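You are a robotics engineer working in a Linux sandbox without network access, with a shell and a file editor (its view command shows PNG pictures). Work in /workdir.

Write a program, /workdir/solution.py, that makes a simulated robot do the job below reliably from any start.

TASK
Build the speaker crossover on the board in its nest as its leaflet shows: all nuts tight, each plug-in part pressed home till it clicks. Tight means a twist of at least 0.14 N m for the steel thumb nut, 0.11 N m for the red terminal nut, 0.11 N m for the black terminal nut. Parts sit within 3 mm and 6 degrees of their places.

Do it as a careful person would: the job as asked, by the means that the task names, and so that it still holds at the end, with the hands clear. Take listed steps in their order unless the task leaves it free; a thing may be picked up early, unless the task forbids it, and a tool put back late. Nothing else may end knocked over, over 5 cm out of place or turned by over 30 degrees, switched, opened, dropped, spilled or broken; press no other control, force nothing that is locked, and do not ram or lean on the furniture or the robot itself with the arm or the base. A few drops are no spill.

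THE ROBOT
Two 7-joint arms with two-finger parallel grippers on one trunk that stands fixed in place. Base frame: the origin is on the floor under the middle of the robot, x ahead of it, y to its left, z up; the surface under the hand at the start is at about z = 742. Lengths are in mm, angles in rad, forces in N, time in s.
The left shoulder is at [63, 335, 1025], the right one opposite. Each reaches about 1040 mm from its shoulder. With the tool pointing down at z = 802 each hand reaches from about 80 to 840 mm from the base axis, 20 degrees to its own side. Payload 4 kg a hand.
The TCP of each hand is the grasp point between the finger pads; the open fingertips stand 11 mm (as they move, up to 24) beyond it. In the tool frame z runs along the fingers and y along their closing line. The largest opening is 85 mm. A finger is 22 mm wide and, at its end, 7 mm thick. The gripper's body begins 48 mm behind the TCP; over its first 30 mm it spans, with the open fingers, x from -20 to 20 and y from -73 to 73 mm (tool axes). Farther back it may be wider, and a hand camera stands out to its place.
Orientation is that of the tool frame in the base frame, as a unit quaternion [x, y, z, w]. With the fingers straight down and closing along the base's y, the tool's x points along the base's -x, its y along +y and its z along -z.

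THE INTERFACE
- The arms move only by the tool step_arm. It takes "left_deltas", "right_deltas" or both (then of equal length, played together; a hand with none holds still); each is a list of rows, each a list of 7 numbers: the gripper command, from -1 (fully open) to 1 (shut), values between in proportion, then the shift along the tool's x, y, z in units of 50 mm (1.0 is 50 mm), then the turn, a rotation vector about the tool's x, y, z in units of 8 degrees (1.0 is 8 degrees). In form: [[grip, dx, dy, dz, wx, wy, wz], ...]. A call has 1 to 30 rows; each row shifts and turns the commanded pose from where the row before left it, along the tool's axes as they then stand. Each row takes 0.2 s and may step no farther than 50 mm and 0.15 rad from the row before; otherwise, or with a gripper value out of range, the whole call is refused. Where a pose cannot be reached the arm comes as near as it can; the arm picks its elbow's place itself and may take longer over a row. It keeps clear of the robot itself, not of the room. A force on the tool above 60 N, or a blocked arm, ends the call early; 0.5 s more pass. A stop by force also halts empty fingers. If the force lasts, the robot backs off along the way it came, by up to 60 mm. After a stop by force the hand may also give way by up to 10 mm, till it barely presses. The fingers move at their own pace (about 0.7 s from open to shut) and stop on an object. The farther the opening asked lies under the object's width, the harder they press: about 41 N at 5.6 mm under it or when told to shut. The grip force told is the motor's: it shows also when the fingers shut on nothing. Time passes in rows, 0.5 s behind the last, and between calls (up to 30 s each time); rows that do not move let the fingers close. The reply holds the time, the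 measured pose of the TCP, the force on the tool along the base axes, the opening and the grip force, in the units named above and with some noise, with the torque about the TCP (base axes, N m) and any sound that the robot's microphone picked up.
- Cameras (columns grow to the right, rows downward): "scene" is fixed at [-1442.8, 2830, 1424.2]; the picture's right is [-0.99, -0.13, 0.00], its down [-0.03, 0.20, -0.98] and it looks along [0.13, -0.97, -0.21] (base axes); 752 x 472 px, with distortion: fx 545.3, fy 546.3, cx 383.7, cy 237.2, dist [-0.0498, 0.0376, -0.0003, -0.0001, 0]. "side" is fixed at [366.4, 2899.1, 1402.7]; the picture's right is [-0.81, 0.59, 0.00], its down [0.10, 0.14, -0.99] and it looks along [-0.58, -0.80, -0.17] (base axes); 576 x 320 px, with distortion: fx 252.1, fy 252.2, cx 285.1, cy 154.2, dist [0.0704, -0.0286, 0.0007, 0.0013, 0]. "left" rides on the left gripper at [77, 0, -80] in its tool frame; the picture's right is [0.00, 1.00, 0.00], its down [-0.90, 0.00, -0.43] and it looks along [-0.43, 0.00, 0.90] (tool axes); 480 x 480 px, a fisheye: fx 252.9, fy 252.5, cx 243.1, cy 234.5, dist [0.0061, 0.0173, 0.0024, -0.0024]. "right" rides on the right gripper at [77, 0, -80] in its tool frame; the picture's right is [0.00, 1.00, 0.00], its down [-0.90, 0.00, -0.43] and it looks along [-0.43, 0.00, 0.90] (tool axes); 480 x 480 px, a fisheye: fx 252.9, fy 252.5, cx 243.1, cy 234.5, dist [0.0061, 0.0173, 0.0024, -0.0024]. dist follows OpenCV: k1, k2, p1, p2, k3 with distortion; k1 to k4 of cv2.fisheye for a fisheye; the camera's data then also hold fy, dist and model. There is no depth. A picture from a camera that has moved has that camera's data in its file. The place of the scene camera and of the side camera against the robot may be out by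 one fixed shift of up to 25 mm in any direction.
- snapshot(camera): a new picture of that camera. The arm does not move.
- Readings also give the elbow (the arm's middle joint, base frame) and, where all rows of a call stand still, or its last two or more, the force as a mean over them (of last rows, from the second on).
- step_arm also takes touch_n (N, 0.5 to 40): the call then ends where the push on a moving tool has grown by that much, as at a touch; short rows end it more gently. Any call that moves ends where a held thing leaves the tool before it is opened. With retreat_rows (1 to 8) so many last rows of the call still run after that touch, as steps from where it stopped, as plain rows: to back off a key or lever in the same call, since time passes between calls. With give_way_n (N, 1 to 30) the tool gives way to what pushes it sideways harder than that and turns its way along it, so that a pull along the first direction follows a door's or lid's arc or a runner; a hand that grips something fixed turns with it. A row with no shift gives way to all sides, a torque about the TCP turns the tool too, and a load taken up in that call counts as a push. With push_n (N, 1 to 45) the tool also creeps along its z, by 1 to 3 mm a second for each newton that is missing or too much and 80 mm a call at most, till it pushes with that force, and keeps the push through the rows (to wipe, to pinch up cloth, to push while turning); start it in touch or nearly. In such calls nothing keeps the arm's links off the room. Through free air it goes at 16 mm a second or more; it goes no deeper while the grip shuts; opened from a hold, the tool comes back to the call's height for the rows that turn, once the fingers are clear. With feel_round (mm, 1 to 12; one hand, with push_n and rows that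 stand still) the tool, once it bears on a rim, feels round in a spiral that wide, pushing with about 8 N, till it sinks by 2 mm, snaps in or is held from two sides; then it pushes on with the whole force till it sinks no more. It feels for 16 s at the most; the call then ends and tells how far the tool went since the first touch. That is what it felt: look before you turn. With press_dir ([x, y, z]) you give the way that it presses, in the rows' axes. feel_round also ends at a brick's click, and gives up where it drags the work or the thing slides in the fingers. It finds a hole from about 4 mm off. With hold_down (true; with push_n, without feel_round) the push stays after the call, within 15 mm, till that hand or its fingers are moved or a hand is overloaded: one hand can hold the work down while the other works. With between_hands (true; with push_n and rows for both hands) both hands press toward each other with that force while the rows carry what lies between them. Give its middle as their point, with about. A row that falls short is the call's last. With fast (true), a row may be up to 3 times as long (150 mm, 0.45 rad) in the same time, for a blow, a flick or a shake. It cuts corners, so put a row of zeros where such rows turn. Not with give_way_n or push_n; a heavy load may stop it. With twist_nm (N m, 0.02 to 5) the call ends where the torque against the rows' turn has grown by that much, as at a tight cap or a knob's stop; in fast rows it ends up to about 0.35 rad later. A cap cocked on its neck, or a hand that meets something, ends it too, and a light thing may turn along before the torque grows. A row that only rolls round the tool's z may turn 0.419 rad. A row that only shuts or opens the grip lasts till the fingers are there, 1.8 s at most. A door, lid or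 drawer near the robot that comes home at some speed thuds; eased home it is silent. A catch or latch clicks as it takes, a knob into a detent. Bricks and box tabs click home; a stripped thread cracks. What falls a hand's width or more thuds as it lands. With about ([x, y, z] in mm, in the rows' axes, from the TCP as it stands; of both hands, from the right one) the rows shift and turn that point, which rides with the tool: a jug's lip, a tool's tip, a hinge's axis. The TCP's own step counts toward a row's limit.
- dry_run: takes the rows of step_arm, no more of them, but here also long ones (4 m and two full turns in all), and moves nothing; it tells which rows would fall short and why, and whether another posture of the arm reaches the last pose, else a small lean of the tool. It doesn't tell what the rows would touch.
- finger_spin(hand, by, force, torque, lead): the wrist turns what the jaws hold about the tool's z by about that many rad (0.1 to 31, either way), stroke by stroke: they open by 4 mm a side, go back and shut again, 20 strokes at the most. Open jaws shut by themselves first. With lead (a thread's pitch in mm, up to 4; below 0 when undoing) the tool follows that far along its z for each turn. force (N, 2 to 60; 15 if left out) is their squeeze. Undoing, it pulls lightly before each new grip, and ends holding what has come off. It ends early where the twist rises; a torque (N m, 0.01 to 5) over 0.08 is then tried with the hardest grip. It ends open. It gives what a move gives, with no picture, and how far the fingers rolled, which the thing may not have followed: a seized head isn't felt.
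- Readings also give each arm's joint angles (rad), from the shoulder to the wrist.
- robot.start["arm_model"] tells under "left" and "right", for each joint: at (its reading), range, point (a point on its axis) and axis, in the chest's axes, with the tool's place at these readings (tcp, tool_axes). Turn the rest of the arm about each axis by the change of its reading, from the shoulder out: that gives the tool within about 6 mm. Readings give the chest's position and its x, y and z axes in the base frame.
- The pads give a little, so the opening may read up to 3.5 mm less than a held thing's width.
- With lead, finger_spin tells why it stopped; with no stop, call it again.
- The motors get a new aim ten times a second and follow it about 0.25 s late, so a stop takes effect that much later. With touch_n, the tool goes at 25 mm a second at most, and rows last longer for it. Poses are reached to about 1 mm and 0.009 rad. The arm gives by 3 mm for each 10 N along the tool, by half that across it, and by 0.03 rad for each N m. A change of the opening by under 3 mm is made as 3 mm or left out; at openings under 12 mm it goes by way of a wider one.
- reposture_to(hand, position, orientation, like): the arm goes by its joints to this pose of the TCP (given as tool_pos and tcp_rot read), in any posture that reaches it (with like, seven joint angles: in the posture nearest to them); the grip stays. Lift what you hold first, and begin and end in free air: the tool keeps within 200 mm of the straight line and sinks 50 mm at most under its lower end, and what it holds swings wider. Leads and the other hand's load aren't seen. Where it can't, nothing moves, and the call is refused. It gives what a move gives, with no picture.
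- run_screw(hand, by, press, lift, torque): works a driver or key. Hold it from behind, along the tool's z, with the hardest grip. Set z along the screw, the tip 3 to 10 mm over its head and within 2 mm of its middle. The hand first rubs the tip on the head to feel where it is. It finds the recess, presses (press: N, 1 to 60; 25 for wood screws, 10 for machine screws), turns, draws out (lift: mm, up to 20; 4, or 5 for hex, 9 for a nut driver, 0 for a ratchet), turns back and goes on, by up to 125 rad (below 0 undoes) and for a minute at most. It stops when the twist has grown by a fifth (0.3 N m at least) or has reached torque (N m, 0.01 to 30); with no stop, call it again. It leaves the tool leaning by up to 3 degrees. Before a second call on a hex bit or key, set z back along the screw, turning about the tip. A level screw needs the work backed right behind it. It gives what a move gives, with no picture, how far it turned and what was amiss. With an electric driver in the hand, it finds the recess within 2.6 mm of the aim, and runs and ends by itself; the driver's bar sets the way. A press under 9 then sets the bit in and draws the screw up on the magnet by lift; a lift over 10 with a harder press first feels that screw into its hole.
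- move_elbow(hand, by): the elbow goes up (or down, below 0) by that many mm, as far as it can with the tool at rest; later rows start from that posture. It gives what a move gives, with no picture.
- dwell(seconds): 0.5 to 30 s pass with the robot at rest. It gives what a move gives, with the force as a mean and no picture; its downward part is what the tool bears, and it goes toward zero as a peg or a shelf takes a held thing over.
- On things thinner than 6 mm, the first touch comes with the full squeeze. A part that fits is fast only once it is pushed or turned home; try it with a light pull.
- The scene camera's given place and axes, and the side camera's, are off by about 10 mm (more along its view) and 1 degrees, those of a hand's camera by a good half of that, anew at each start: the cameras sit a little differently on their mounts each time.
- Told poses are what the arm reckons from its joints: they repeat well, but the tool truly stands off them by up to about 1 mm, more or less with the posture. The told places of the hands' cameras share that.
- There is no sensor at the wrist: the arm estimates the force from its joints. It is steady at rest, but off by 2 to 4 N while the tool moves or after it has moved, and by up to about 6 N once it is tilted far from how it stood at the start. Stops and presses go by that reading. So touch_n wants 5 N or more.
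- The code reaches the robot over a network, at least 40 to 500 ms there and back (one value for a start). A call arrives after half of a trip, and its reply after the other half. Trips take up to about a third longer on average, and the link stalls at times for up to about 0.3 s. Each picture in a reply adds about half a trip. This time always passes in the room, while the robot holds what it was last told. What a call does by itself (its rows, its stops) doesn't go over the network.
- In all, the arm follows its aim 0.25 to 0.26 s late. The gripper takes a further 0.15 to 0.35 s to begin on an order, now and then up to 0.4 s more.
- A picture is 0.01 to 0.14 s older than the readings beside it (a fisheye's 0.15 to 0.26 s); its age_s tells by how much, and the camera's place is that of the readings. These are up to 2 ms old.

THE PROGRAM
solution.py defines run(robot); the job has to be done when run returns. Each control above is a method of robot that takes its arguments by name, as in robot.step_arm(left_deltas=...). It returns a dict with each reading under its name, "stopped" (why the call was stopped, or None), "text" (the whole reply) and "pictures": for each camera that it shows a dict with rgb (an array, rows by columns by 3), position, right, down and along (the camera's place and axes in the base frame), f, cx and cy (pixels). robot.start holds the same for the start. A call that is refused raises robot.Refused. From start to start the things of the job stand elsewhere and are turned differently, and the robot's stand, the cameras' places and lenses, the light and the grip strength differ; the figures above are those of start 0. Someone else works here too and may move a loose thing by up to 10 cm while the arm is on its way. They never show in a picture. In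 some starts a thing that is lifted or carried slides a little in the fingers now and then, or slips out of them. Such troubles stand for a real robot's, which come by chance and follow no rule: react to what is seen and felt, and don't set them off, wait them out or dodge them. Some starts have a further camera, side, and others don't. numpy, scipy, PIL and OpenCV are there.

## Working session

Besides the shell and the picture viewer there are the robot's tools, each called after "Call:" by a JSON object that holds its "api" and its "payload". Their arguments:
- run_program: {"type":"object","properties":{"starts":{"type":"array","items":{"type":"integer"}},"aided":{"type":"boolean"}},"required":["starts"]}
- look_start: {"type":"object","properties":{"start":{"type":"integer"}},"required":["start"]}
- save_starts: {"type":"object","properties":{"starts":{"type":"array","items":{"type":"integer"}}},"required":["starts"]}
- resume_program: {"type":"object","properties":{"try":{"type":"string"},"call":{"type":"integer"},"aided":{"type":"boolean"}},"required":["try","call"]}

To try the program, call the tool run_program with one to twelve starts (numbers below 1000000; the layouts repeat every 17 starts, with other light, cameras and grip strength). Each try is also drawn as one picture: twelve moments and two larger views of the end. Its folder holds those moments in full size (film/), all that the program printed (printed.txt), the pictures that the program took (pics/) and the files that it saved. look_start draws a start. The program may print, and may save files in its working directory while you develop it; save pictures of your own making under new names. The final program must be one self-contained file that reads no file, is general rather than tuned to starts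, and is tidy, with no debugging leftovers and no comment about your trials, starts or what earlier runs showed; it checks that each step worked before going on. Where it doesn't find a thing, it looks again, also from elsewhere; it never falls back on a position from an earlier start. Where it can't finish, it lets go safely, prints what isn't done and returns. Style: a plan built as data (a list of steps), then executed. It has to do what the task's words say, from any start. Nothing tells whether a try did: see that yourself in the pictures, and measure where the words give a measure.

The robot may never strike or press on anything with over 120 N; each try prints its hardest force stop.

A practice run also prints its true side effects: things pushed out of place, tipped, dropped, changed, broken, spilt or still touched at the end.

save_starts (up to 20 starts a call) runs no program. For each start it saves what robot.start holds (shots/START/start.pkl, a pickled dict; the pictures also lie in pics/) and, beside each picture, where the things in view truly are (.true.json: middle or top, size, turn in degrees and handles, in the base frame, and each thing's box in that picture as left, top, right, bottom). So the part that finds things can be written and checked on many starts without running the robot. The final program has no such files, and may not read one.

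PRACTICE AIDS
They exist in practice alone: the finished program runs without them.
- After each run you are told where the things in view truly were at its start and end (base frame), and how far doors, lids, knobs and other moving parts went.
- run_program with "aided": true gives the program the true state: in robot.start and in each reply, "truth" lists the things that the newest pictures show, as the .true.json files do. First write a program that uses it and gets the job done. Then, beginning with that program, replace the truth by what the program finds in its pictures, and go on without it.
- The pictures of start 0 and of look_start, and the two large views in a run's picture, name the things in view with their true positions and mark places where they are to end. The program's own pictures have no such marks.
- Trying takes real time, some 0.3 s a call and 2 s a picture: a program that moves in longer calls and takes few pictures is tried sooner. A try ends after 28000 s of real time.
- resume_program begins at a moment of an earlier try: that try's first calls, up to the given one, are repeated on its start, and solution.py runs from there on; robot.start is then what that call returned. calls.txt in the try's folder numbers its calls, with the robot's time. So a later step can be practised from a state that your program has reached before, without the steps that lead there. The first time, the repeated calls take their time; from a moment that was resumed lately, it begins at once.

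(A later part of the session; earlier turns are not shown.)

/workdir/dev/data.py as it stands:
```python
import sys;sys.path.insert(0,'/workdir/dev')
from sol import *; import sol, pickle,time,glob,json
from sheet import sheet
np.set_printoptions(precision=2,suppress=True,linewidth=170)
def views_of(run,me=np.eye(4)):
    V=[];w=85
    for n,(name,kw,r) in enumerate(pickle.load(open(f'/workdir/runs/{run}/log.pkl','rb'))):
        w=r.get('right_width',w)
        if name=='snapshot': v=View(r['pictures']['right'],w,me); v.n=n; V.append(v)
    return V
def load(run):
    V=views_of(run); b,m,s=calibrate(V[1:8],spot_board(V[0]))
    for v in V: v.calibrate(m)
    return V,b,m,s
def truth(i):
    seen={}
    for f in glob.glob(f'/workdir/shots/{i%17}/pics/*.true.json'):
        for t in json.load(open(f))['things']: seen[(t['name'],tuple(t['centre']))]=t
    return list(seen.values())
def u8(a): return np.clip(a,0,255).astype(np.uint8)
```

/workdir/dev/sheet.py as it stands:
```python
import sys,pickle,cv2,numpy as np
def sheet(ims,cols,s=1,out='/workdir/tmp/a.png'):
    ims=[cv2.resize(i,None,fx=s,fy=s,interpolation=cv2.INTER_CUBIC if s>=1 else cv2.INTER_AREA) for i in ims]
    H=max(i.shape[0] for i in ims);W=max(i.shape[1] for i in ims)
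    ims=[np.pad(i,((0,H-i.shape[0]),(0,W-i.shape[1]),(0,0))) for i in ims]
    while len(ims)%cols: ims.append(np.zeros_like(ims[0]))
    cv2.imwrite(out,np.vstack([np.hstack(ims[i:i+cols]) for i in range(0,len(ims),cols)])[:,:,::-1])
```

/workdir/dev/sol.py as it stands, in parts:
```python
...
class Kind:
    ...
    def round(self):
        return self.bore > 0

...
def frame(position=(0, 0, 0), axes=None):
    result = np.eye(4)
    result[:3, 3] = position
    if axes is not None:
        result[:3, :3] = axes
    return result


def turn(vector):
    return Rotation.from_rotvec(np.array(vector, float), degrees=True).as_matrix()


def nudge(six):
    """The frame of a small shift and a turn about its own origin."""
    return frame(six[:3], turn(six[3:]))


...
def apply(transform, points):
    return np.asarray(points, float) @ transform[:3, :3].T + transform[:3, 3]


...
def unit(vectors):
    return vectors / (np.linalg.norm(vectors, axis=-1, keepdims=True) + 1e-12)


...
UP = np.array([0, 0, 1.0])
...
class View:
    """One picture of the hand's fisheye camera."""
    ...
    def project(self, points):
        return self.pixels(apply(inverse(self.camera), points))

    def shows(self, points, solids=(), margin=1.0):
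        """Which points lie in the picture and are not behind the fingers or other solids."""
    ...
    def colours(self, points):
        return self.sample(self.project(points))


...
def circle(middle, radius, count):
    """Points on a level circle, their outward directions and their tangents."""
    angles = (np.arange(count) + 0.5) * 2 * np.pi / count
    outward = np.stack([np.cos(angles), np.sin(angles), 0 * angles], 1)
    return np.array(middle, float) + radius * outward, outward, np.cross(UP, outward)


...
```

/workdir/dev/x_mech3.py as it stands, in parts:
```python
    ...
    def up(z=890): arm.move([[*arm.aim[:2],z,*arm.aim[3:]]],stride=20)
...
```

View /workdir/tmp/a.png

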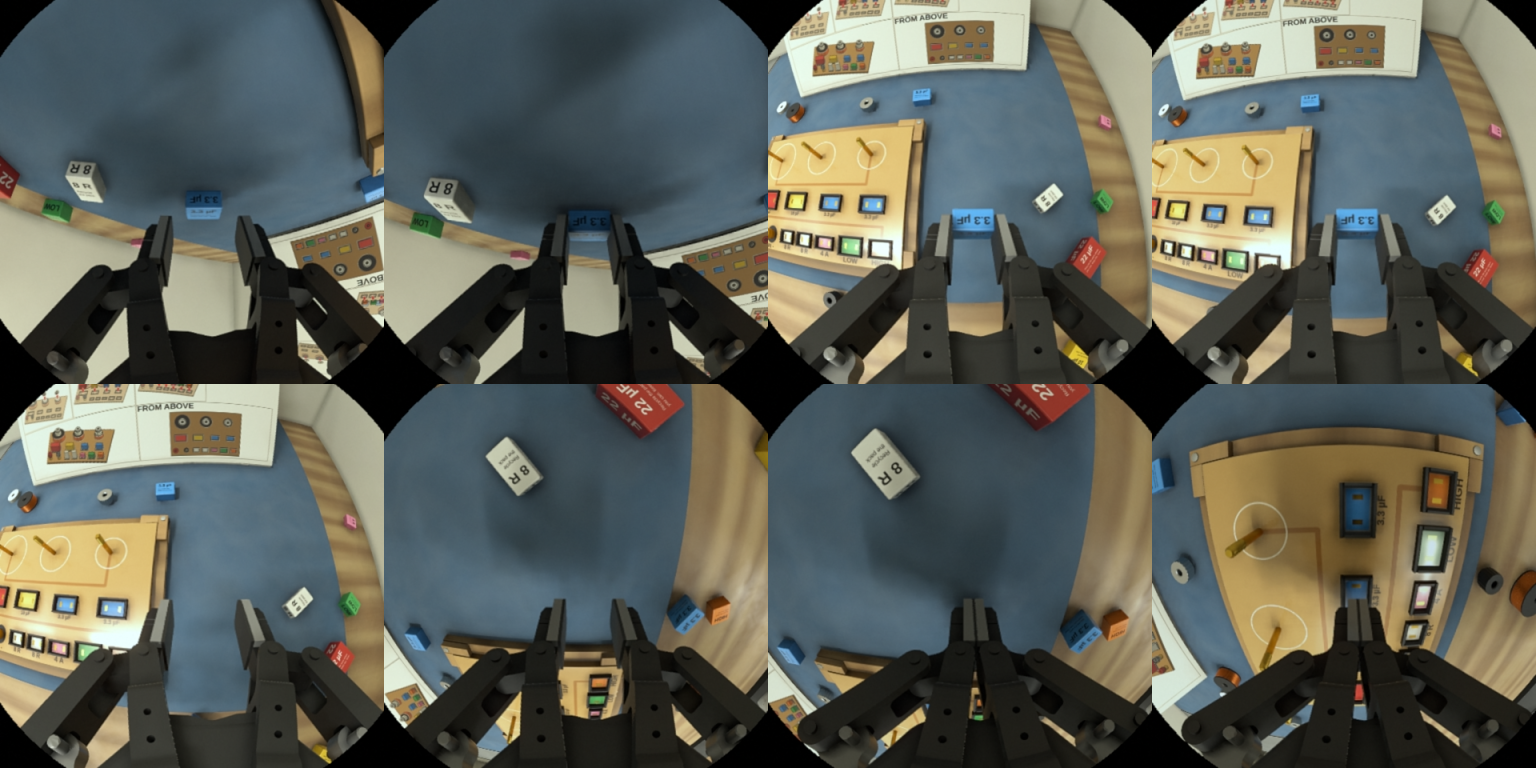

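```bash
cd /workdir && cat > tmp/v.py <<'EOF'
import pickle,sys,numpy as np
np.set_printoptions(precision=2,suppress=True,linewidth=170)
for s in (51,153,170,187):
    L=pickle.load(open(f'/workdir/runs/009_start{s}/log.pkl','rb'))
    print(s)
    for n,(name,kw,r) in enumerate(L[:25]):
        if 'right_elbow' in r and len(kw.get('right_deltas',[0]*3))>2: print(n,r['right_tool_pos'],r['right_elbow'],r['right_joint angles'],(r.get('stopped') or '')[:90])
st=L[0][2]
for j in st['arm_model']['right']['joints'] if 'joints' in st['arm_model']['right'] else [st['arm_model']['right']]: print(j)
print({k:v for k,v in st['arm_model']['right'].items() if k!='joints'})
print([k for k in L[5][2]])
EOF
python3 tmp/v.py
```

```text
51
0 [491.0, -541.4, 1001.4] [259.0, -346.1, 1395.0] [-0.047, 0.485, 0.653, 1.45, -0.298, 1.306, -2.421] 
1 [490.9, -541.4, 1001.5] [259.0, -346.1, 1395.0] [-0.047, 0.485, 0.653, 1.45, -0.298, 1.306, -2.421] 
2 [588.3, -638.3, 950.0] [304.9, -513.9, 1313.0] [-0.625, 0.82, -0.232, 0.942, 0.175, 1.398, 1.154] 
3 [629.9, -680.2, 928.3] [339.2, -563.0, 1236.9] [-0.679, 1.049, -0.508, 0.59, 0.433, 1.566, 2.796] 
5 [619.8, -670.3, 789.5] [362.1, -425.0, 1302.0] [-0.286, 0.848, 0.293, 1.742, 1.131, -0.031, 1.669] 
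8 [630.0, -681.1, 767.9] [378.9, -430.1, 1281.0] [-0.286, 0.913, 0.312, 1.689, 1.121, -0.054, 1.663] 
12 [630.7, -680.6, 858.8] [291.0, -494.1, 1335.9] [-0.599, 0.74, -0.187, 1.646, 1.059, 0.312, 1.936] 
13 [507.3, -632.4, 855.9] [76.0, -643.0, 1305.8] [-1.496, 0.852, -0.88, 2.054, -0.312, -0.037, 1.3] stopped in row 30 (right hand): the arm was blocked (upper arm on something outside); the 
16 [520.3, -623.5, 849.0] [83.9, -654.1, 1291.7] [-1.475, 0.895, -0.899, 2.073, -0.295, -0.12, 1.302] stopped in row 8 (right hand): the arm was blocked (upper arm on something outside); the c
20 [527.9, -614.3, 844.4] [89.1, -662.0, 1282.1] [-1.459, 0.925, -0.913, 2.087, -0.281, -0.168, 1.3] stopped in row 3 (right hand): the arm was blocked; the commanded pose is now the measured
24 [519.9, -639.3, 849.5] [396.9, -373.9, 1273.9] [-0.105, 0.925, 0.963, 1.408, -0.777, 1.211, -0.421] 
153
0 [432.0, -454.6, 1089.9] [167.1, -287.1, 1430.1] [0.456, 0.264, 1.035, 1.527, -0.227, 1.477, -2.557] 
1 [432.1, -454.6, 1089.8] [167.1, -287.1, 1430.1] [0.456, 0.264, 1.035, 1.527, -0.227, 1.477, -2.557] 
2 [424.8, -317.6, 963.9] [154.9, -310.0, 1434.1] [0.271, 0.227, 0.293, 1.89, -0.077, 1.035, 0.798] 
3 [422.4, -281.1, 930.1] [174.0, -313.9, 1429.1] [0.183, 0.278, 0.063, 1.943, -0.017, 0.925, 1.665] 
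5 [419.9, -267.3, 789.4] [249.0, -105.9, 1327.0] [0.888, 0.764, 0.367, 2.032, 0.51, 0.688, 0.745] 
8 [422.4, -281.8, 769.1] [263.9, -100.0, 1312.0] [0.864, 0.813, 0.38, 2.054, 0.536, 0.607, 0.728] 
12 [422.6, -280.9, 860.6] [215.9, -155.8, 1374.9] [0.866, 0.585, 0.377, 2.019, 0.508, 0.845, 0.859] 
13 [502.3, -631.5, 858.2] [65.0, -645.3, 1302.9] [-1.529, 0.859, -0.916, 2.054, -1.267, -0.035, 2.276] stopped in row 26 (right hand): the arm was blocked; the commanded pose is now the measure
16 [507.1, -622.3, 860.1] [65.9, -649.0, 1299.8] [-1.527, 0.871, -0.967, 2.068, -1.236, -0.101, 2.267] stopped in row 4 (right hand): the arm was blocked (upper arm on something outside); the c
20 [509.8, -617.7, 861.8] [65.9, -650.8, 1296.9] [-1.525, 0.878, -0.991, 2.075, -1.204, -0.131, 2.258] stopped in row 2 (right hand): the arm was blocked (upper arm on something outside); the c
24 [512.4, -614.7, 862.9] [67.9, -650.8, 1297.0] [-1.518, 0.88, -1.004, 2.079, -1.194, -0.152, 2.244] stopped in row 1 (right hand): the arm was blocked (upper arm on something outside); the c
170
0 [396.4, -590.7, 1043.1] [168.0, -387.9, 1427.0] [-0.443, 0.291, 0.298, 1.531, -0.087, 1.333, -2.391] 
1 [396.5, -590.6, 1043.1] [169.1, -388.0, 1427.0] [-0.443, 0.291, 0.298, 1.531, -0.087, 1.333, -2.391] 
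2 [496.3, -756.2, 934.4] [232.0, -596.0, 1302.0] [-0.977, 0.86, -0.492, 0.979, 0.374, 1.379, 1.244] 
5 [509.2, -750.9, 792.9] [380.0, -530.9, 1208.9] [-0.546, 1.119, -0.178, 1.018, 0.771, 1.33, 0.935] 
8 [499.1, -761.3, 772.4] [378.9, -539.1, 1201.9] [-0.565, 1.14, -0.168, 1.044, 0.78, 1.279, 0.927] 
12 [499.4, -761.4, 860.6] [356.0, -530.9, 1246.1] [-0.579, 1.019, -0.206, 1.005, 0.766, 1.415, 1.016] 
13 [500.7, -638.7, 859.7] [65.0, -642.0, 1307.0] [-1.529, 0.848, -0.887, 2.051, 0.152, -0.012, 0.855] stopped in row 19 (right hand): the arm was blocked; the commanded pose is now the measure
16 [512.0, -632.0, 852.8] [79.0, -646.9, 1300.9] [-1.487, 0.867, -0.864, 2.07, 0.157, -0.091, 0.857] stopped in row 8 (right hand): the arm was blocked (upper arm on something outside); the c
20 [519.6, -621.4, 845.6] [86.9, -654.2, 1291.9] [-1.463, 0.895, -0.855, 2.093, 0.168, -0.155, 0.862] stopped in row 3 (right hand): the arm was blocked (upper arm on something outside); the c
24 [520.2, -640.2, 849.8] [374.9, -398.1, 1295.0] [-0.188, 0.862, 0.777, 1.396, -0.628, 1.141, -0.517] 
187
0 [425.7, -557.0, 1066.6] [186.9, -357.7, 1424.9] [-0.168, 0.305, 0.546, 1.463, -0.159, 1.417, -2.423] 
1 [425.5, -557.1, 1066.5] [186.9, -357.7, 1424.9] [-0.168, 0.305, 0.546, 1.463, -0.159, 1.417, -2.421] 
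2 [355.3, -754.0, 930.6] [193.1, -520.9, 1374.9] [-0.939, 0.586, 0.044, 1.429, -0.028, 1.127, 0.45] 
4 [358.5, -745.5, 882.7] [102.1, -519.8, 1397.8] [-1.321, 0.483, -0.3, 2.002, -0.398, 0.272, 0.904] stopped in row 6 (right hand): the arm was blocked (upper arm on something outside); the c
7 [373.4, -744.2, 875.6] [102.9, -530.8, 1391.9] [-1.332, 0.515, -0.349, 2.016, -0.417, 0.199, 0.927] stopped in row 4 (right hand): the arm was blocked (upper arm on something outside); the c
12 [407.5, -657.3, 842.1] [305.1, -470.9, 1337.1] [-0.496, 0.724, 0.871, 2.126, -1.529, 1.082, -0.757] 
16 [407.8, -657.5, 815.3] [322.0, -486.0, 1314.8] [-0.513, 0.798, 0.852, 2.138, -1.609, 1.1, -0.679] 
20 [387.6, -656.8, 842.9] [299.0, -478.1, 1337.8] [-0.527, 0.719, 0.894, 2.155, -1.513, 1.108, -0.707] 
24 [520.5, -640.2, 849.4] [384.9, -386.2, 1287.2] [-0.148, 0.888, 0.862, 1.405, -0.695, 1.164, -0.469] 
{'at': [-0.16808, 0.30596, 0.54646, 1.46224, -0.15952, 1.41738, -2.42182], 'range': [[-3.05433, 3.05433], [-2.19911, 2.19911], [-3.05433, 3.05433], [0.03491, 2.53073], [-3.05433, 3.05433], [-2.04204, 2.04204], [-3.05433, 3.05433]], 'point': [[60.0, -330.0, -128.4], [59.1, -335.3, 0.0], [120.5, -352.2, 200.6], [187.0, -357.9, 400.2], [346.1, -488.6, 367.4], [425.1, -557.4, 351.3], [425.3, -557.2, 183.8]], 'axis': [[0.0, 0.0, 1.0], [0.1673, 0.9859, 0.0], [-0.297, 0.0504, -0.9536], [0.6315, 0.7594, -0.1565], [-0.7442, 0.6503, 0.1525], [0.6581, 0.753, 0.0005], [-0.0005, -0.0002, 1.0]], 'slides': [False, False, False, False, False, False, False], 'tcp': [425.4, -557.2, 41.8], 'tool_axes': [[-1.0, -0.0015, -0.0005], [-0.0015, 1.0, 0.0002], [0.0005, 0.0002, -1.0]]}
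{'at': [-0.16808, 0.30596, 0.54646, 1.46224, -0.15952, 1.41738, -2.42182], 'range': [[-3.05433, 3.05433], [-2.19911, 2.19911], [-3.05433, 3.05433], [0.03491, 2.53073], [-3.05433, 3.05433], [-2.04204, 2.04204], [-3.05433, 3.05433]], 'point': [[60.0, -330.0, -128.4], [59.1, -335.3, 0.0], [120.5, -352.2, 200.6], [187.0, -357.9, 400.2], [346.1, -488.6, 367.4], [425.1, -557.4, 351.3], [425.3, -557.2, 183.8]], 'axis': [[0.0, 0.0, 1.0], [0.1673, 0.9859, 0.0], [-0.297, 0.0504, -0.9536], [0.6315, 0.7594, -0.1565], [-0.7442, 0.6503, 0.1525], [0.6581, 0.753, 0.0005], [-0.0005, -0.0002, 1.0]], 'slides': [False, False, False, False, False, False, False], 'tcp': [425.4, -557.2, 41.8], 'tool_axes': [[-1.0, -0.0015, -0.0005], [-0.0015, 1.0, 0.0002], [0.0005, 0.0002, -1.0]]}
['stopped', 'text', 'time', 'left_tool_pos', 'left_tcp_rot', 'left_contact_force', 'left_mean force', 'left_ft_torque', 'left_width', 'left_grip_force', 'left_joint angles', 'left_elbow', 'right_tool_pos', 'right_tcp_rot', 'right_contact_force', 'right_mean force', 'right_ft_torque', 'right_width', 'right_grip_force', 'right_joint angles', 'right_elbow', "right joints allow a turn about the tool's z of", 'chest position', 'chest axes', 'head pan, tilt', 'stops so far', 'truth', 'pictures']
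```

```bash
cd /workdir && cut -c1-330 runs/009_start17/trace.txt | sed -n 8,60p | grep -v "^#.*'right_deltas': 2}"; echo; cut -c1-260 runs/009_start34/trace.txt | grep -A1 twist | head -30
```

```text
#8 t20.0 step_arm {'right_deltas': 20} too=[506.5, -362.9, 818.6] con=[-1.2, 0.9, -0.7] wid=20.0 gri=42.5  {'head pan, tilt': [-0.572, 0.951]}
#9 t22.3 step_arm {'right_deltas': 12, 'touch_n': 6} too=[505.9, -363.3, 811.3] con=[-0.5, 1.7, 0.0] wid=20.0 gri=42.7 stopped in row 8 (right hand): the force on the tool changed by as much as was asked; the commanded pose now l {'head pan, tilt': [-0.572, 0.951]}
   touch at bottom height 18.090154359093276
#10 t23.9 step_arm {'right_deltas': 1} too=[505.9, -363.2, 811.3] con=[-0.3, 1.9, -0.5] wid=20.0 gri=16.1  {'head pan, tilt': [-0.572, 0.951]}
#11 t25.5 step_arm {'right_deltas': 12, 'twist_nm': 0.15} too=[505.4, -363.1, 811.1] con=[-0.6, 0.3, -0.2] wid=20.0 gri=20.4 stopped in row 4 (right hand): the torque grew by the amount asked; the commanded pose is now the measured one {'head pan, tilt': [-0.572, 0.951]}
   tq [0.07, 0.02, 0.16] 242.7
#12 t26.7 step_arm {'right_deltas': 1} too=[505.4, -363.1, 811.1] con=[-0.4, -0.2, -0.2] wid=27.5 gri=0.1  {'head pan, tilt': [-0.572, 0.951]}
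#14 snapshot
   black terminal nut [505.0, -362.0, 787.0] 174.0 0 [20.0, 20.0, 18.0]
#15 t63.0 finger_spin {'hand': 'right', 'by': 9, 'force': 20, 'torque': 0.2, 'lead': 1.0} too=[506.1, -362.6, 810.5] con=[-1.9, 0.8, -1.8] wid=29.6 gri=0.2  {'head pan, tilt': [-0.572, 0.951], 'fingers rolled': 9.006, 'strokes': 4}
   [ 5.061e+02 -3.626e+02  8.105e+02  8.720e+01 -5.000e-01  0.000e+00] [-0.14, -0.22, -0.04]
#16 t69.4 finger_spin {'hand': 'right', 'by': 1, 'force': 20, 'torque': 0.3, 'lead': 1.0} too=[506.3, -362.6, 810.4] con=[-0.4, 1.1, -1.5] wid=29.6 gri=0.1  {'head pan, tilt': [-0.572, 0.951], 'fingers rolled': 0.995, 'strokes': 1}
   [ 5.063e+02 -3.626e+02  8.104e+02  3.000e+01 -2.000e-01  3.000e-01] [-0.16, -0.12, -0.07]
#18 snapshot
   black terminal nut [506.0, -362.0, 785.0] -38.0 0 [20.0, 20.0, 18.0]
#19 t77.2 finger_spin {'hand': 'right', 'by': 1, 'force': 20, 'torque': 0.4, 'lead': 1.0} too=[506.3, -362.7, 810.3] con=[0.0, 0.1, -1.9] wid=29.6 gri=0.1  {'head pan, tilt': [-0.572, 0.951], 'fingers rolled': 0.995, 'strokes': 1}
   [ 5.063e+02 -3.627e+02  8.103e+02 -2.710e+01  2.000e-01  3.000e-01] [-0.07, -0.07, -0.11]
#21 snapshot
   black terminal nut [506.0, -362.0, 785.0] -95.0 0 [20.0, 20.0, 18.0]
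#22 t91.2 finger_spin {'hand': 'right', 'by': 1, 'force': 20, 'torque': 0.55, 'lead': 1.0} too=[506.5, -362.9, 810.6] con=[-0.8, 0.1, -1.1] wid=29.6 gri=0.0  {'head pan, tilt': [-0.572, 0.951], 'fingers rolled': 0.995, 'strokes': 1}
   [ 5.065e+02 -3.629e+02  8.106e+02 -2.950e+01 -1.000e-01  3.000e-01] [-0.11, -0.09, 0.09]
#24 snapshot
   black terminal nut [506.0, -362.0, 785.0] -152.0 0 [20.0, 20.0, 18.0]
#25 t105.0 finger_spin {'hand': 'right', 'by': 1, 'force': 20, 'torque': 0.7, 'lead': 1.0} too=[506.0, -362.6, 810.6] con=[1.6, 1.5, -1.1] wid=29.6 gri=0.1  {'head pan, tilt': [-0.572, 0.951], 'fingers rolled': 0.995, 'strokes': 1}
   [ 5.060e+02 -3.626e+02  8.106e+02 -3.200e+01 -0.000e+00  4.000e-01] [-0.31, 0.23, -0.02]
#27 snapshot
   black terminal nut [506.0, -362.0, 785.0] 150.0 0 [20.0, 20.0, 18.0]
#28 t119.2 finger_spin {'hand': 'right', 'by': 1, 'force': 20, 'torque': 0.9, 'lead': 1.0} too=[506.1, -362.6, 810.2] con=[-1.4, 0.7, -1.8] wid=30.4 gri=0.0  {'head pan, tilt': [-0.572, 0.951], 'fingers rolled': 0.995, 'strokes': 1}
   [ 5.061e+02 -3.626e+02  8.102e+02 -2.840e+01 -1.000e-01  1.000e-01] [-0.11, 0.02, 0.0]
#30 snapshot
   black terminal nut [506.0, -362.0, 785.0] 93.0 0 [20.0, 20.0, 18.0]

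#31 t72.5 step_arm {'right_deltas': 12, 'twist_nm': 0.15} too=[614.8, -515.3, 821.0] con=[-0.6, -1.2, 0.5] wid=21.9 gri=18.0 stopped in row 4 (right hand): the torque grew by the amount asked; the commanded pose is now the measured one {'head pan, tilt': [-0.5
   tq [0.26, 0.11, 0.37] 241.4
--
#37 t86.0 step_arm {'right_deltas': 20, 'twist_nm': 0.2} too=[615.2, -514.8, 821.0] con=[1.6, 0.0, 1.1] wid=21.6 gri=47.2  {'head pan, tilt': [-0.55, 0.925]}
   tq [0.12, 0.26, 0.19] 259.9
--
#42 t96.2 step_arm {'right_deltas': 20, 'twist_nm': 0.3} too=[614.6, -515.0, 821.1] con=[-0.3, -2.4, 1.5] wid=21.6 gri=46.7  {'head pan, tilt': [-0.55, 0.925]}
   tq [0.56, 0.0, 0.18] 219.9
--
#47 t104.9 step_arm {'right_deltas': 20, 'twist_nm': 0.4} too=[614.9, -514.9, 821.1] con=[-1.1, -0.9, 0.6] wid=21.6 gri=46.6  {'head pan, tilt': [-0.55, 0.925]}
   tq [0.26, -0.13, 0.19] 179.9
--
#52 t113.7 step_arm {'right_deltas': 20, 'twist_nm': 0.55} too=[614.7, -514.9, 820.8] con=[-0.1, -1.8, -0.2] wid=21.6 gri=46.8  {'head pan, tilt': [-0.55, 0.925]}
   tq [0.29, 0.21, 0.14] 139.8
--
#57 t122.2 step_arm {'right_deltas': 20, 'twist_nm': 0.7} too=[615.4, -514.8, 820.8] con=[1.3, 1.6, 1.7] wid=21.6 gri=46.3  {'head pan, tilt': [-0.55, 0.925]}
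   tq [0.11, 0.03, 0.3] 100.0
--
#62 t131.2 step_arm {'right_deltas': 20, 'twist_nm': 0.9} too=[615.6, -515.2, 820.7] con=[-1.6, -0.1, 0.8] wid=21.6 gri=46.6  {'head pan, tilt': [-0.55, 0.925]}
   tq [0.12, -0.1, 0.33] 60.0
```

```bash
cd /workdir
python3 -c "
import sys; sys.path.insert(0,'dev')
from data import *
ims=[]
for i in (0,1,2,5):
    a=cv2.imread(f'shots/{i}/pics/000_scene.png')[:,:,::-1]; ims.append(a)
sheet(ims,2,1.0)
"; ls runs/009_start51/film
```

```text
00_0s.png
01_10s.png
02_23s.png
03_31s.png
04_36s.png
05_42s.png
06_53s.png
07_58s.png
08_67s.png
09_72s.png
10_84s.png
11_85s.png
```

View /workdir/tmp/a.png

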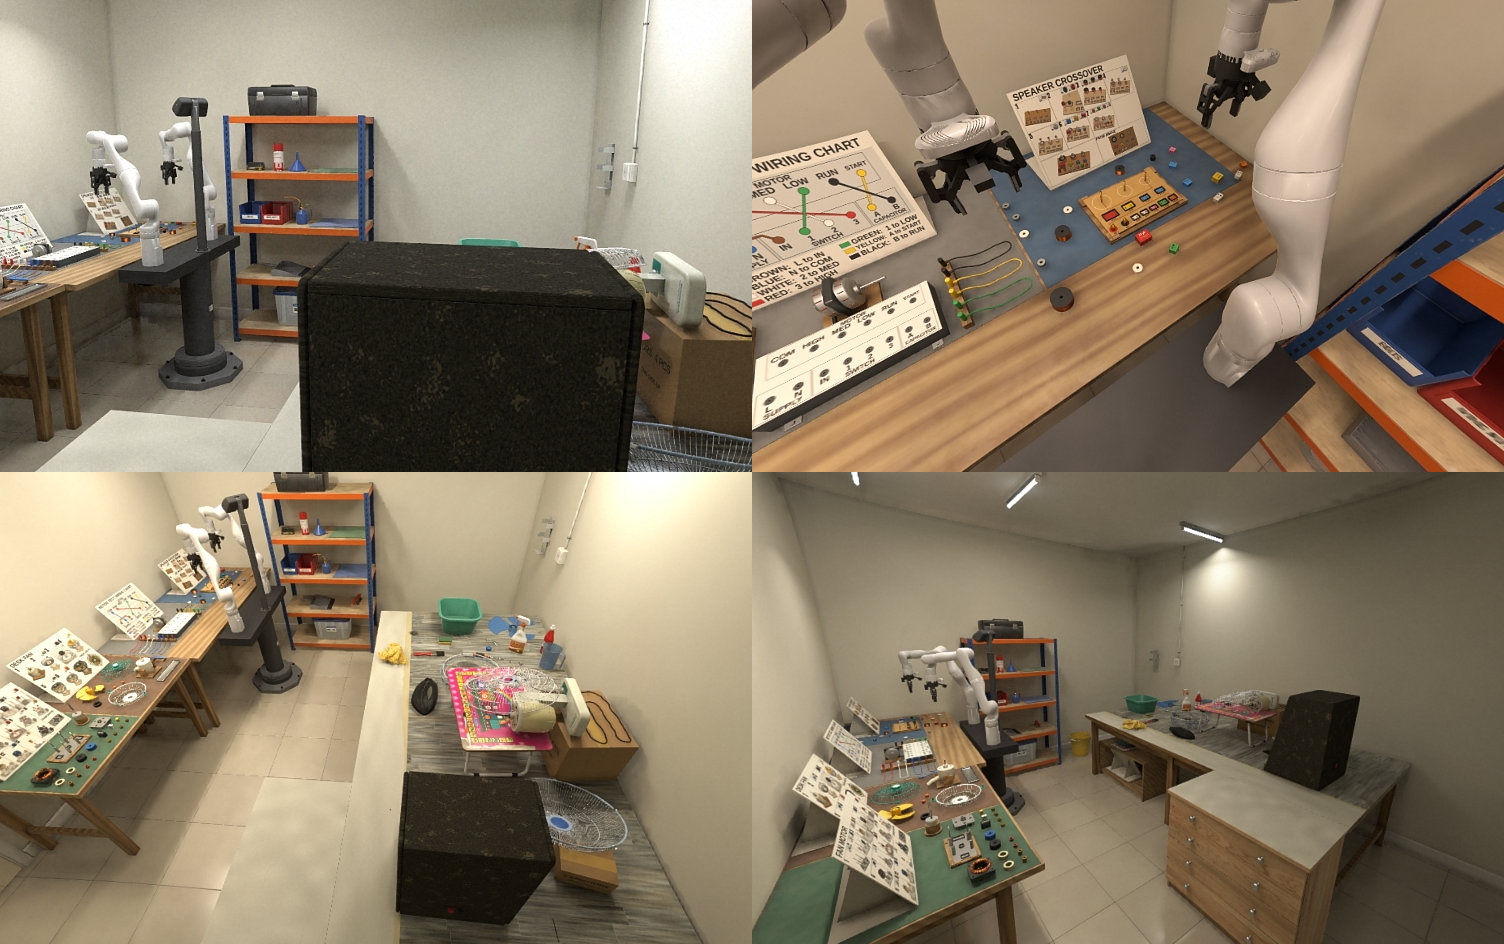

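```bash
cd /workdir; cat > dev/ik.py <<'EOF'
import sys; sys.path.insert(0,'/workdir/dev')
from data import *
class Chain:
    def __init__(s,start):
        m=start['arm_model']['right']; s.at=np.array(m['at']); s.p=np.array(m['point'])+start['chest position']; s.a=unit(np.array(m['axis'],float))
        u,_,v=np.linalg.svd(np.array(m['tool_axes']).T); s.tool=frame(np.array(m['tcp'])+start['chest position'],u@v); s.range=np.array(m['range'])
    def fk(s,q):
        T=np.eye(4);P=[];A=[]
        R=Rotation.from_rotvec(s.a*(q-s.at)[:,None]).as_matrix()
        for p,a,r in zip(s.p,s.a,R):
            P.append(apply(T,p));A.append(T[:3,:3]@a); T=T@frame(p-r@p,r)
        return T@s.tool,np.array(P),np.array(A)
    def jac(s,q):
        T,P,A=s.fk(q); return T,np.vstack([np.cross(A,T[:3,3]-P).T/1000,A.T])
    def solve(s,q,goal,W=np.ones(7),it=4,lam=1e-4):
        q=q.copy()
        for _ in range(it):
            T,J=s.jac(q); e=np.r_[(goal[:3,3]-T[:3,3])/1000,Rotation.from_matrix(goal[:3,:3]@T[:3,:3].T).as_rotvec()]
            q+=W*(J.T@np.linalg.solve((J*W)@J.T+lam*np.eye(6),e))
        return q
def calls(run):
    L=pickle.load(open(f'/workdir/runs/{run}/log.pkl','rb')); ch=Chain(L[0][2]); prev=L[0][2]; out=[]
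    for n,(name,kw,r) in enumerate(L[1:],1):
        if 'right_joint angles' not in r: continue
        if name=='step_arm' and len(kw.get('right_deltas',[]))>2: out.append((n,ch,np.array(prev['right_joint angles']),kw['right_deltas'],np.array(r['right_joint angles']),r['stopped']))
        prev=r
    return out
def goals(ch,q,rows):
    T=ch.fk(q)[0];G=[]
    for r in rows: T=T@nudge(np.r_[np.array(r[1:4])*50,np.array(r[4:])*8]);G.append(T)
    return G
def swivel(ch,q):
    T,P,A=ch.fk(q); s,e,w=P[1],P[3],P[5]; n=unit(w-s); v=e-s-(e-s)@n*n; up=unit(UP-UP@n*n)
    return np.degrees(np.arctan2(np.cross(up,v)@n,up@v))
if __name__=='__main__':
  for run in sys.argv[1:]:
    for n,ch,q0,rows,q1,stop in calls(run):
        q=q0
        for G in goals(ch,q0,rows): q=ch.solve(q,G)
        print(n,len(rows),'q1',q1,'swivel %.0f -> true %.0f model %.0f'%(swivel(ch,q0),swivel(ch,q1),swivel(ch,q)),'STOP' if stop else '')
EOF
python3 dev/ik.py 006_start0 009_start51 009_start187 | head -60
```

```text
2 5 q1 [ 0.    0.44  0.39  1.56 -0.25  1.03 -2.69] swivel -12 -> true -10 model -10 
4 3 q1 [-0.1   0.45  0.25  2.01 -0.74  0.36 -2.18] swivel -10 -> true -6 model -3 
6 18 q1 [ 0.34  0.71  0.32  1.57  0.18  0.93 -1.77] swivel -6 -> true -12 model -11 
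8 6 q1 [-0.43  0.74 -0.05  1.37 -0.3   1.18 -1.04] swivel -12 -> true 3 model 3 
10 19 q1 [-0.58  0.45 -0.23  2.36  0.56 -0.17 -0.19] swivel 3 -> true 7 model 6 
12 4 q1 [-0.52  0.63 -0.45  1.63  0.33  0.96 -0.05] swivel 7 -> true 16 model 25 
14 15 q1 [-0.95  1.06 -0.99  1.23  0.5   1.28  1.66] swivel 16 -> true 49 model 49 
16 6 q1 [-0.39  0.76 -0.67  1.54  0.87  1.2   1.  ] swivel 49 -> true 27 model 27 
18 17 q1 [ 0.07  0.59 -0.43  1.49  0.44  0.9  -0.65] swivel 27 -> true 15 model 15 
20 6 q1 [-0.51  0.56 -0.52  1.56  0.33  0.83 -0.09] swivel 15 -> true 17 model 17 
22 6 q1 [-0.95  0.74 -0.56  1.26  0.27  1.    0.43] swivel 17 -> true 23 model 24 
24 3 q1 [-0.99  0.69 -0.51  1.3   0.34  1.23  0.46] swivel 23 -> true 20 model 20 
26 6 q1 [-0.64  0.44 -0.6   1.74  0.29  1.04 -0.07] swivel 20 -> true 16 model 16 
28 6 q1 [ 0.02  0.51 -0.61  1.64  0.33  1.09 -0.72] swivel 16 -> true 19 model 19 
30 3 q1 [-0.07  0.23 -0.68  2.04  0.18  0.94 -0.7 ] swivel 19 -> true 10 model 10 
32 6 q1 [-0.76  0.14 -0.44  2.1   0.08  0.92  0.27] swivel 10 -> true 5 model 4 
34 6 q1 [-1.1   0.46 -0.28  1.64  0.14  1.06  0.78] swivel 5 -> true 8 model 8 
2 30 q1 [-0.62  0.82 -0.23  0.94  0.17  1.4   1.15] swivel -19 -> true 11 model 12 
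3 13 q1 [-0.68  1.05 -0.51  0.59  0.43  1.57  2.8 ] swivel 11 -> true 28 model 29 
5 7 q1 [-0.29  0.85  0.29  1.74  1.13 -0.03  1.67] swivel 28 -> true -12 model -10 
8 5 q1 [-0.29  0.91  0.31  1.69  1.12 -0.05  1.66] swivel -12 -> true -13 model -13 
12 5 q1 [-0.6   0.74 -0.19  1.65  1.06  0.31  1.94] swivel -13 -> true 8 model 8 
13 30 q1 [-1.5   0.85 -0.88  2.05 -0.31 -0.04  1.3 ] swivel 8 -> true 36 model 44 STOP
16 30 q1 [-1.48  0.9  -0.9   2.07 -0.29 -0.12  1.3 ] swivel 36 -> true 39 model 52 STOP
20 9 q1 [-1.46  0.93 -0.91  2.09 -0.28 -0.17  1.3 ] swivel 39 -> true 40 model 57 STOP
24 19 q1 [-0.1   0.93  0.96  1.41 -0.78  1.21 -0.42] swivel 40 -> true -42 model -46 
29 5 q1 [-0.12  1.03  0.91  1.46 -0.87  1.08 -0.36] swivel -43 -> true -42 model -43 
33 4 q1 [-0.1   0.93  0.98  1.41 -0.79  1.22 -0.41] swivel -42 -> true -43 model -43 
34 12 q1 [ 0.26  0.94  0.95  1.61 -0.85  1.05 -0.62] swivel -43 -> true -41 model -42 
37 14 q1 [ 0.25  0.96  0.93  1.62 -0.87  1.03 -0.61] swivel -41 -> true -41 model -41 
40 16 q1 [ 0.25  0.97  0.94  1.62 -0.89  1.03 -0.6 ] swivel -41 -> true -42 model -41 
45 3 q1 [ 0.27  0.9   0.98  1.6  -0.82  1.09 -0.65] swivel -42 -> true -41 model -42 
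50 11 q1 [ 0.25  0.94  0.94  1.62 -0.85  1.04 -0.62] swivel -41 -> true -41 model -41 
51 8 q1 [ 0.24  0.96  0.92  1.62 -0.87  1.02 -0.61] swivel -41 -> true -40 model -41 
52 8 q1 [ 0.24  0.96  0.92  1.62 -0.88  1.01 -0.61] swivel -40 -> true -40 model -40 
53 4 q1 [ 0.26  0.89  0.96  1.59 -0.8   1.09 -0.66] swivel -40 -> true -40 model -41 
2 20 q1 [-0.94  0.59  0.04  1.43 -0.03  1.13  0.45] swivel -11 -> true -1 model -0 
4 10 q1 [-1.32  0.48 -0.3   2.   -0.4   0.27  0.9 ] swivel -1 -> true 9 model 59 STOP
7 24 q1 [-1.33  0.52 -0.35  2.02 -0.42  0.2   0.93] swivel 9 -> true 11 model 52 STOP
12 30 q1 [-0.5   0.72  0.87  2.13 -1.53  1.08 -0.76] swivel 12 -> true -31 model -31 
16 5 q1 [-0.51  0.8   0.85  2.14 -1.61  1.1  -0.68] swivel -32 -> true -32 model -32 
20 4 q1 [-0.53  0.72  0.89  2.15 -1.51  1.11 -0.71] swivel -32 -> true -31 model -31 
24 17 q1 [-0.15  0.89  0.86  1.41 -0.69  1.16 -0.47] swivel -31 -> true -37 model -36 
29 6 q1 [-0.18  0.99  0.79  1.46 -0.77  1.02 -0.42] swivel -36 -> true -36 model -36 
33 4 q1 [-0.15  0.89  0.86  1.41 -0.69  1.16 -0.47] swivel -36 -> true -37 model -36 
34 15 q1 [ 0.33  0.87  0.84  1.67 -0.76  0.96 -0.79] swivel -37 -> true -35 model -35 
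37 14 q1 [ 0.33  0.89  0.82  1.67 -0.78  0.94 -0.77] swivel -35 -> true -34 model -34 
40 6 q1 [ 0.32  0.89  0.81  1.67 -0.79  0.93 -0.77] swivel -34 -> true -34 model -34 
41 6 q1 [ 0.32  0.89  0.81  1.68 -0.79  0.93 -0.77] swivel -34 -> true -34 model -34 
42 6 q1 [ 0.32  0.89  0.81  1.68 -0.79  0.93 -0.77] swivel -34 -> true -34 model -34 
43 6 q1 [ 0.32  0.89  0.81  1.68 -0.79  0.92 -0.77] swivel -34 -> true -34 model -34 
47 3 q1 [ 0.33  0.85  0.83  1.66 -0.74  0.97 -0.81] swivel -34 -> true -34 model -34 
52 11 q1 [ 0.33  0.86  0.82  1.66 -0.74  0.96 -0.81] swivel -34 -> true -34 model -34 
53 8 q1 [ 0.31  0.89  0.79  1.67 -0.77  0.92 -0.78] swivel -34 -> true -33 model -34 
54 8 q1 [ 0.31  0.89  0.79  1.67 -0.77  0.92 -0.78] swivel -33 -> true -33 model -33 
55 4 q1 [ 0.33  0.82  0.83  1.65 -0.7   1.   -0.83] swivel -33 -> true -33 model -34 
```

```bash
cd /workdir; cat > tmp/v.py <<'EOF'
import sys; sys.path.insert(0,'/workdir/dev')
from data import *
D=pickle.load(open('/workdir/tmp/D.pkl','rb'))
print([np.round(D[i][1][:2,3]).tolist() for i in D])
ims=[]
for i in (0,2,7):
    V,b,m=D[i]
    for k in (3,16):
        v=V[k]; im=u8(v.rgb).copy(); im=cv2.resize(im,None,fx=1.2,fy=1.2)
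        for (x,y),c in (((-540,-60),(0,255,0)),((-540,-460),(255,0,0))):
            for p in v.project(apply(b,np.linspace((x,y,-760),(x,y,400),60))): cv2.circle(im,tuple(int(a*1.2) for a in p),1,c,-1)
        ims.append(im)
    d=pickle.load(open(f'/workdir/shots/{i}/start.pkl','rb'))
    v=View(d['pictures']['right'],85,m); im=cv2.resize(u8(v.rgb),None,fx=1.2,fy=1.2)
    for (x,y),c in (((-540,-60),(0,255,0)),((-540,-460),(255,0,0))):
        for p in v.project(apply(b,np.linspace((x,y,-760),(x,y,400),60))): cv2.circle(im,tuple(int(a*1.2) for a in p),1,c,-1)
    ims.append(im)
sheet(ims,3,0.9)
EOF
python3 tmp/v.py
```

```text
[[570.0, -435.0], [570.0, -435.0], [572.0, -435.0], [570.0, -435.0], [569.0, -434.0], [570.0, -484.0], [570.0, -436.0], [620.0, -486.0], [571.0, -436.0], [570.0, -434.0], [571.0, -435.0], [569.0, -434.0]]
```

View /workdir/tmp/a.png

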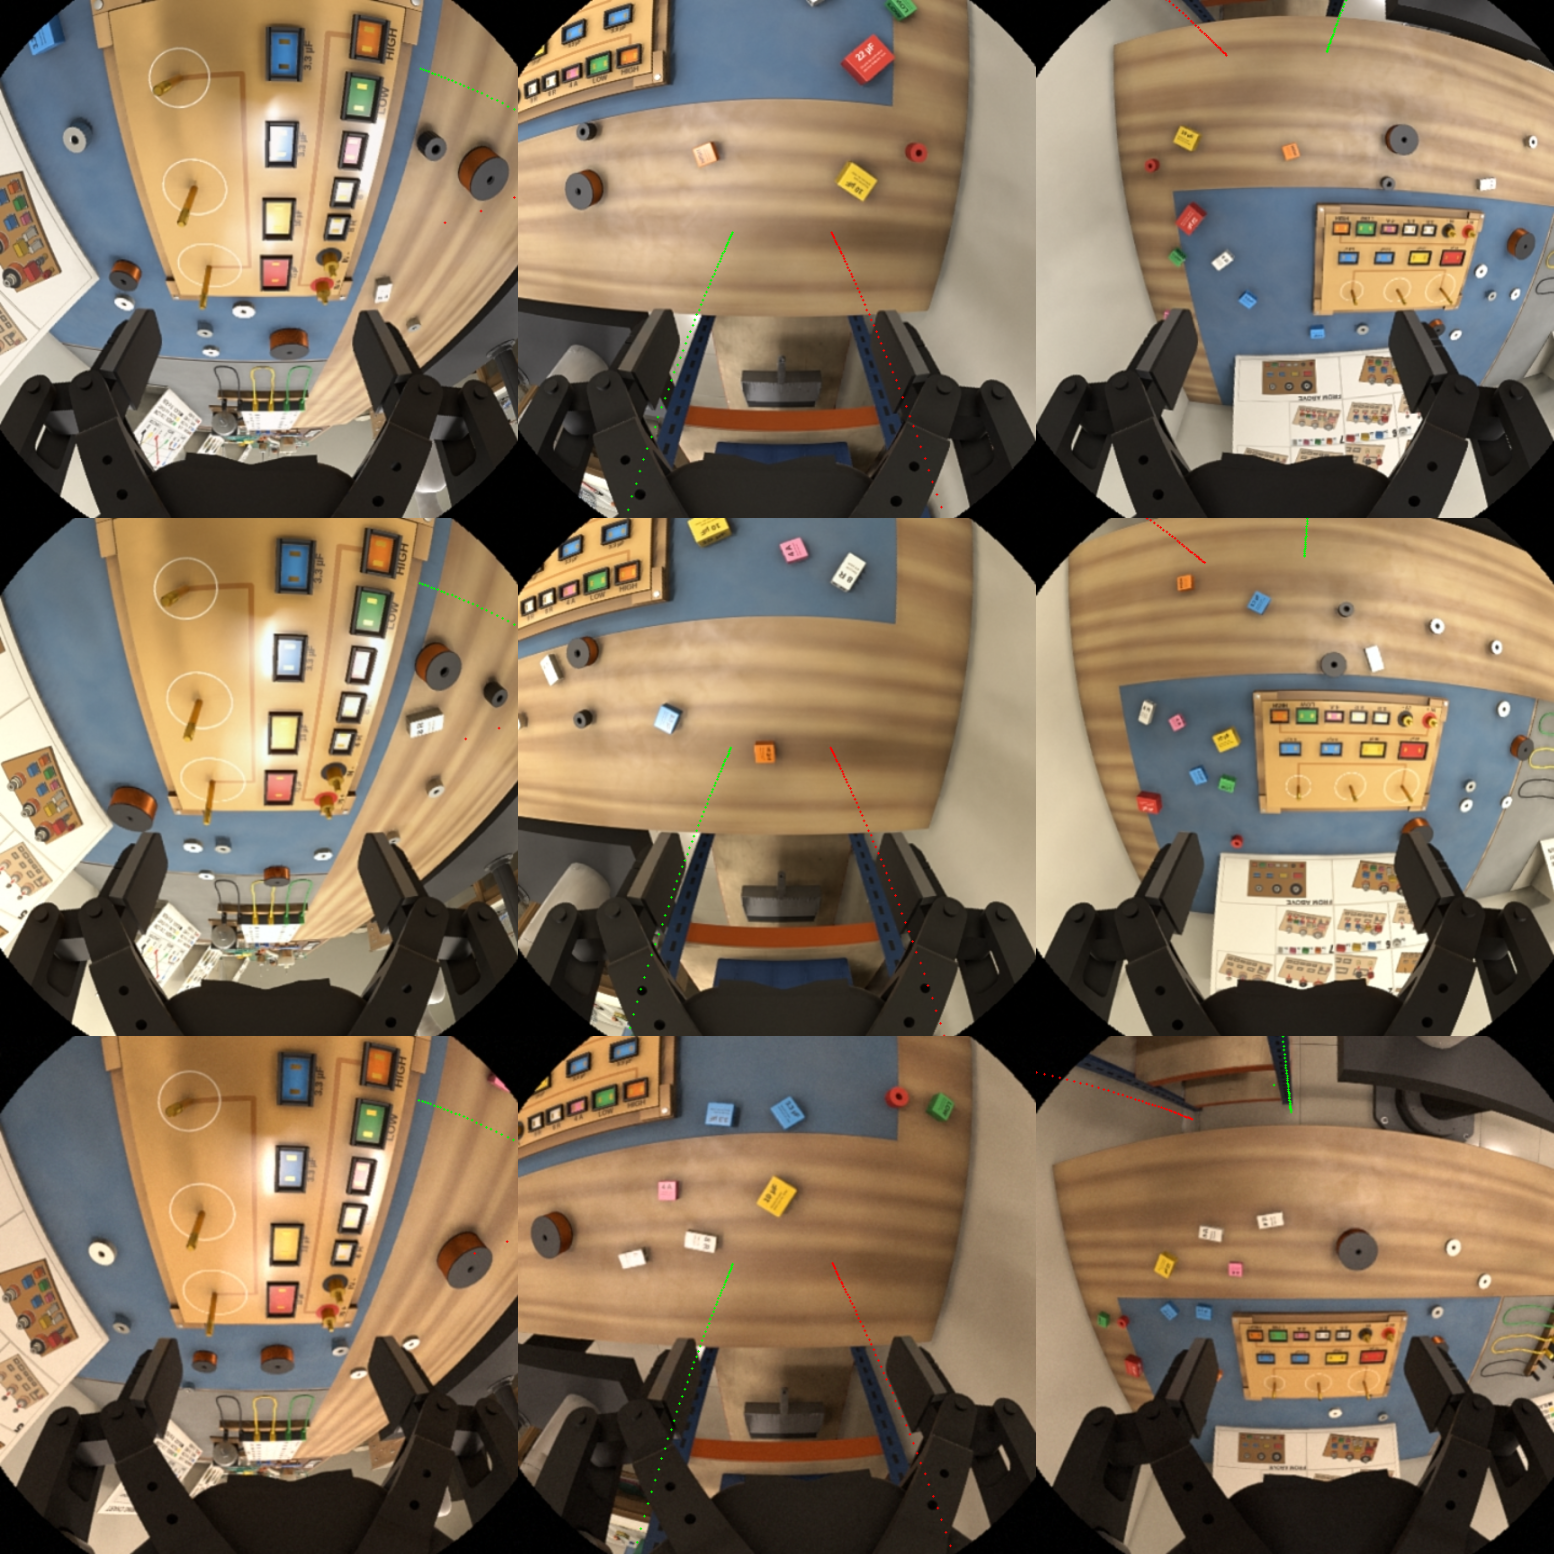

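```bash
cd /workdir; cat > tmp/v.py <<'EOF'
import sys; sys.path.insert(0,'/workdir/dev')
from data import *
D=pickle.load(open('/workdir/tmp/D.pkl','rb'))
best={}
for i in D:
    V,b,m=D[i]
    for t in truth(i):
        if t['tilt']>45:
            F=frame(t['centre'],turn((0,0,t['yaw']))@turn((90,0,0))); h=np.array(t['size'])/2
            for fn,n,up in (('print',(0,1,0),(0,0,1)),('top',(0,0,1),(0,-1,0)),('bottom',(0,0,-1),(0,1,0)),('end+',(1,0,0),(0,0,1)),('end-',(-1,0,0),(0,0,1))):
                n=np.array(n,float);up=np.array(up,float); c=apply(F,n*h)
                for v in V:
                    d=v.eye-c; q=(F[:3,:3]@n)@unit(d)/np.linalg.norm(d)
                    if q>best.get((t['name'],fn),(0,))[0] and v.shows(c[None],margin=8)[0]:
                        r=np.cross(up,n); a=np.arange(-24,24,0.3); g=n*h+a[None,:,None]*r-a[:,None,None]*up
                        im=u8(v.colours(apply(F,g))).copy(); cv2.putText(im,fn,(2,10),0,0.4,(0,255,0)); best[t['name'],fn]=(q,im)
names=sorted({k[0] for k in best}); print(names)
sheet([best[n,f][1] for f in ('print','top','bottom','end+','end-') for n in names],len(names),1.2)
ims=[]
for s in (68,85,119,136,153,170):
    V=views_of(f'009_start{s}'); ims+= [u8(V[5].rgb)]
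sheet(ims,3,1,out='/workdir/tmp/b.png')
EOF
python3 tmp/v.py
```

```text
['blue capacitor', 'red capacitor', 'white resistor', 'yellow capacitor']
```

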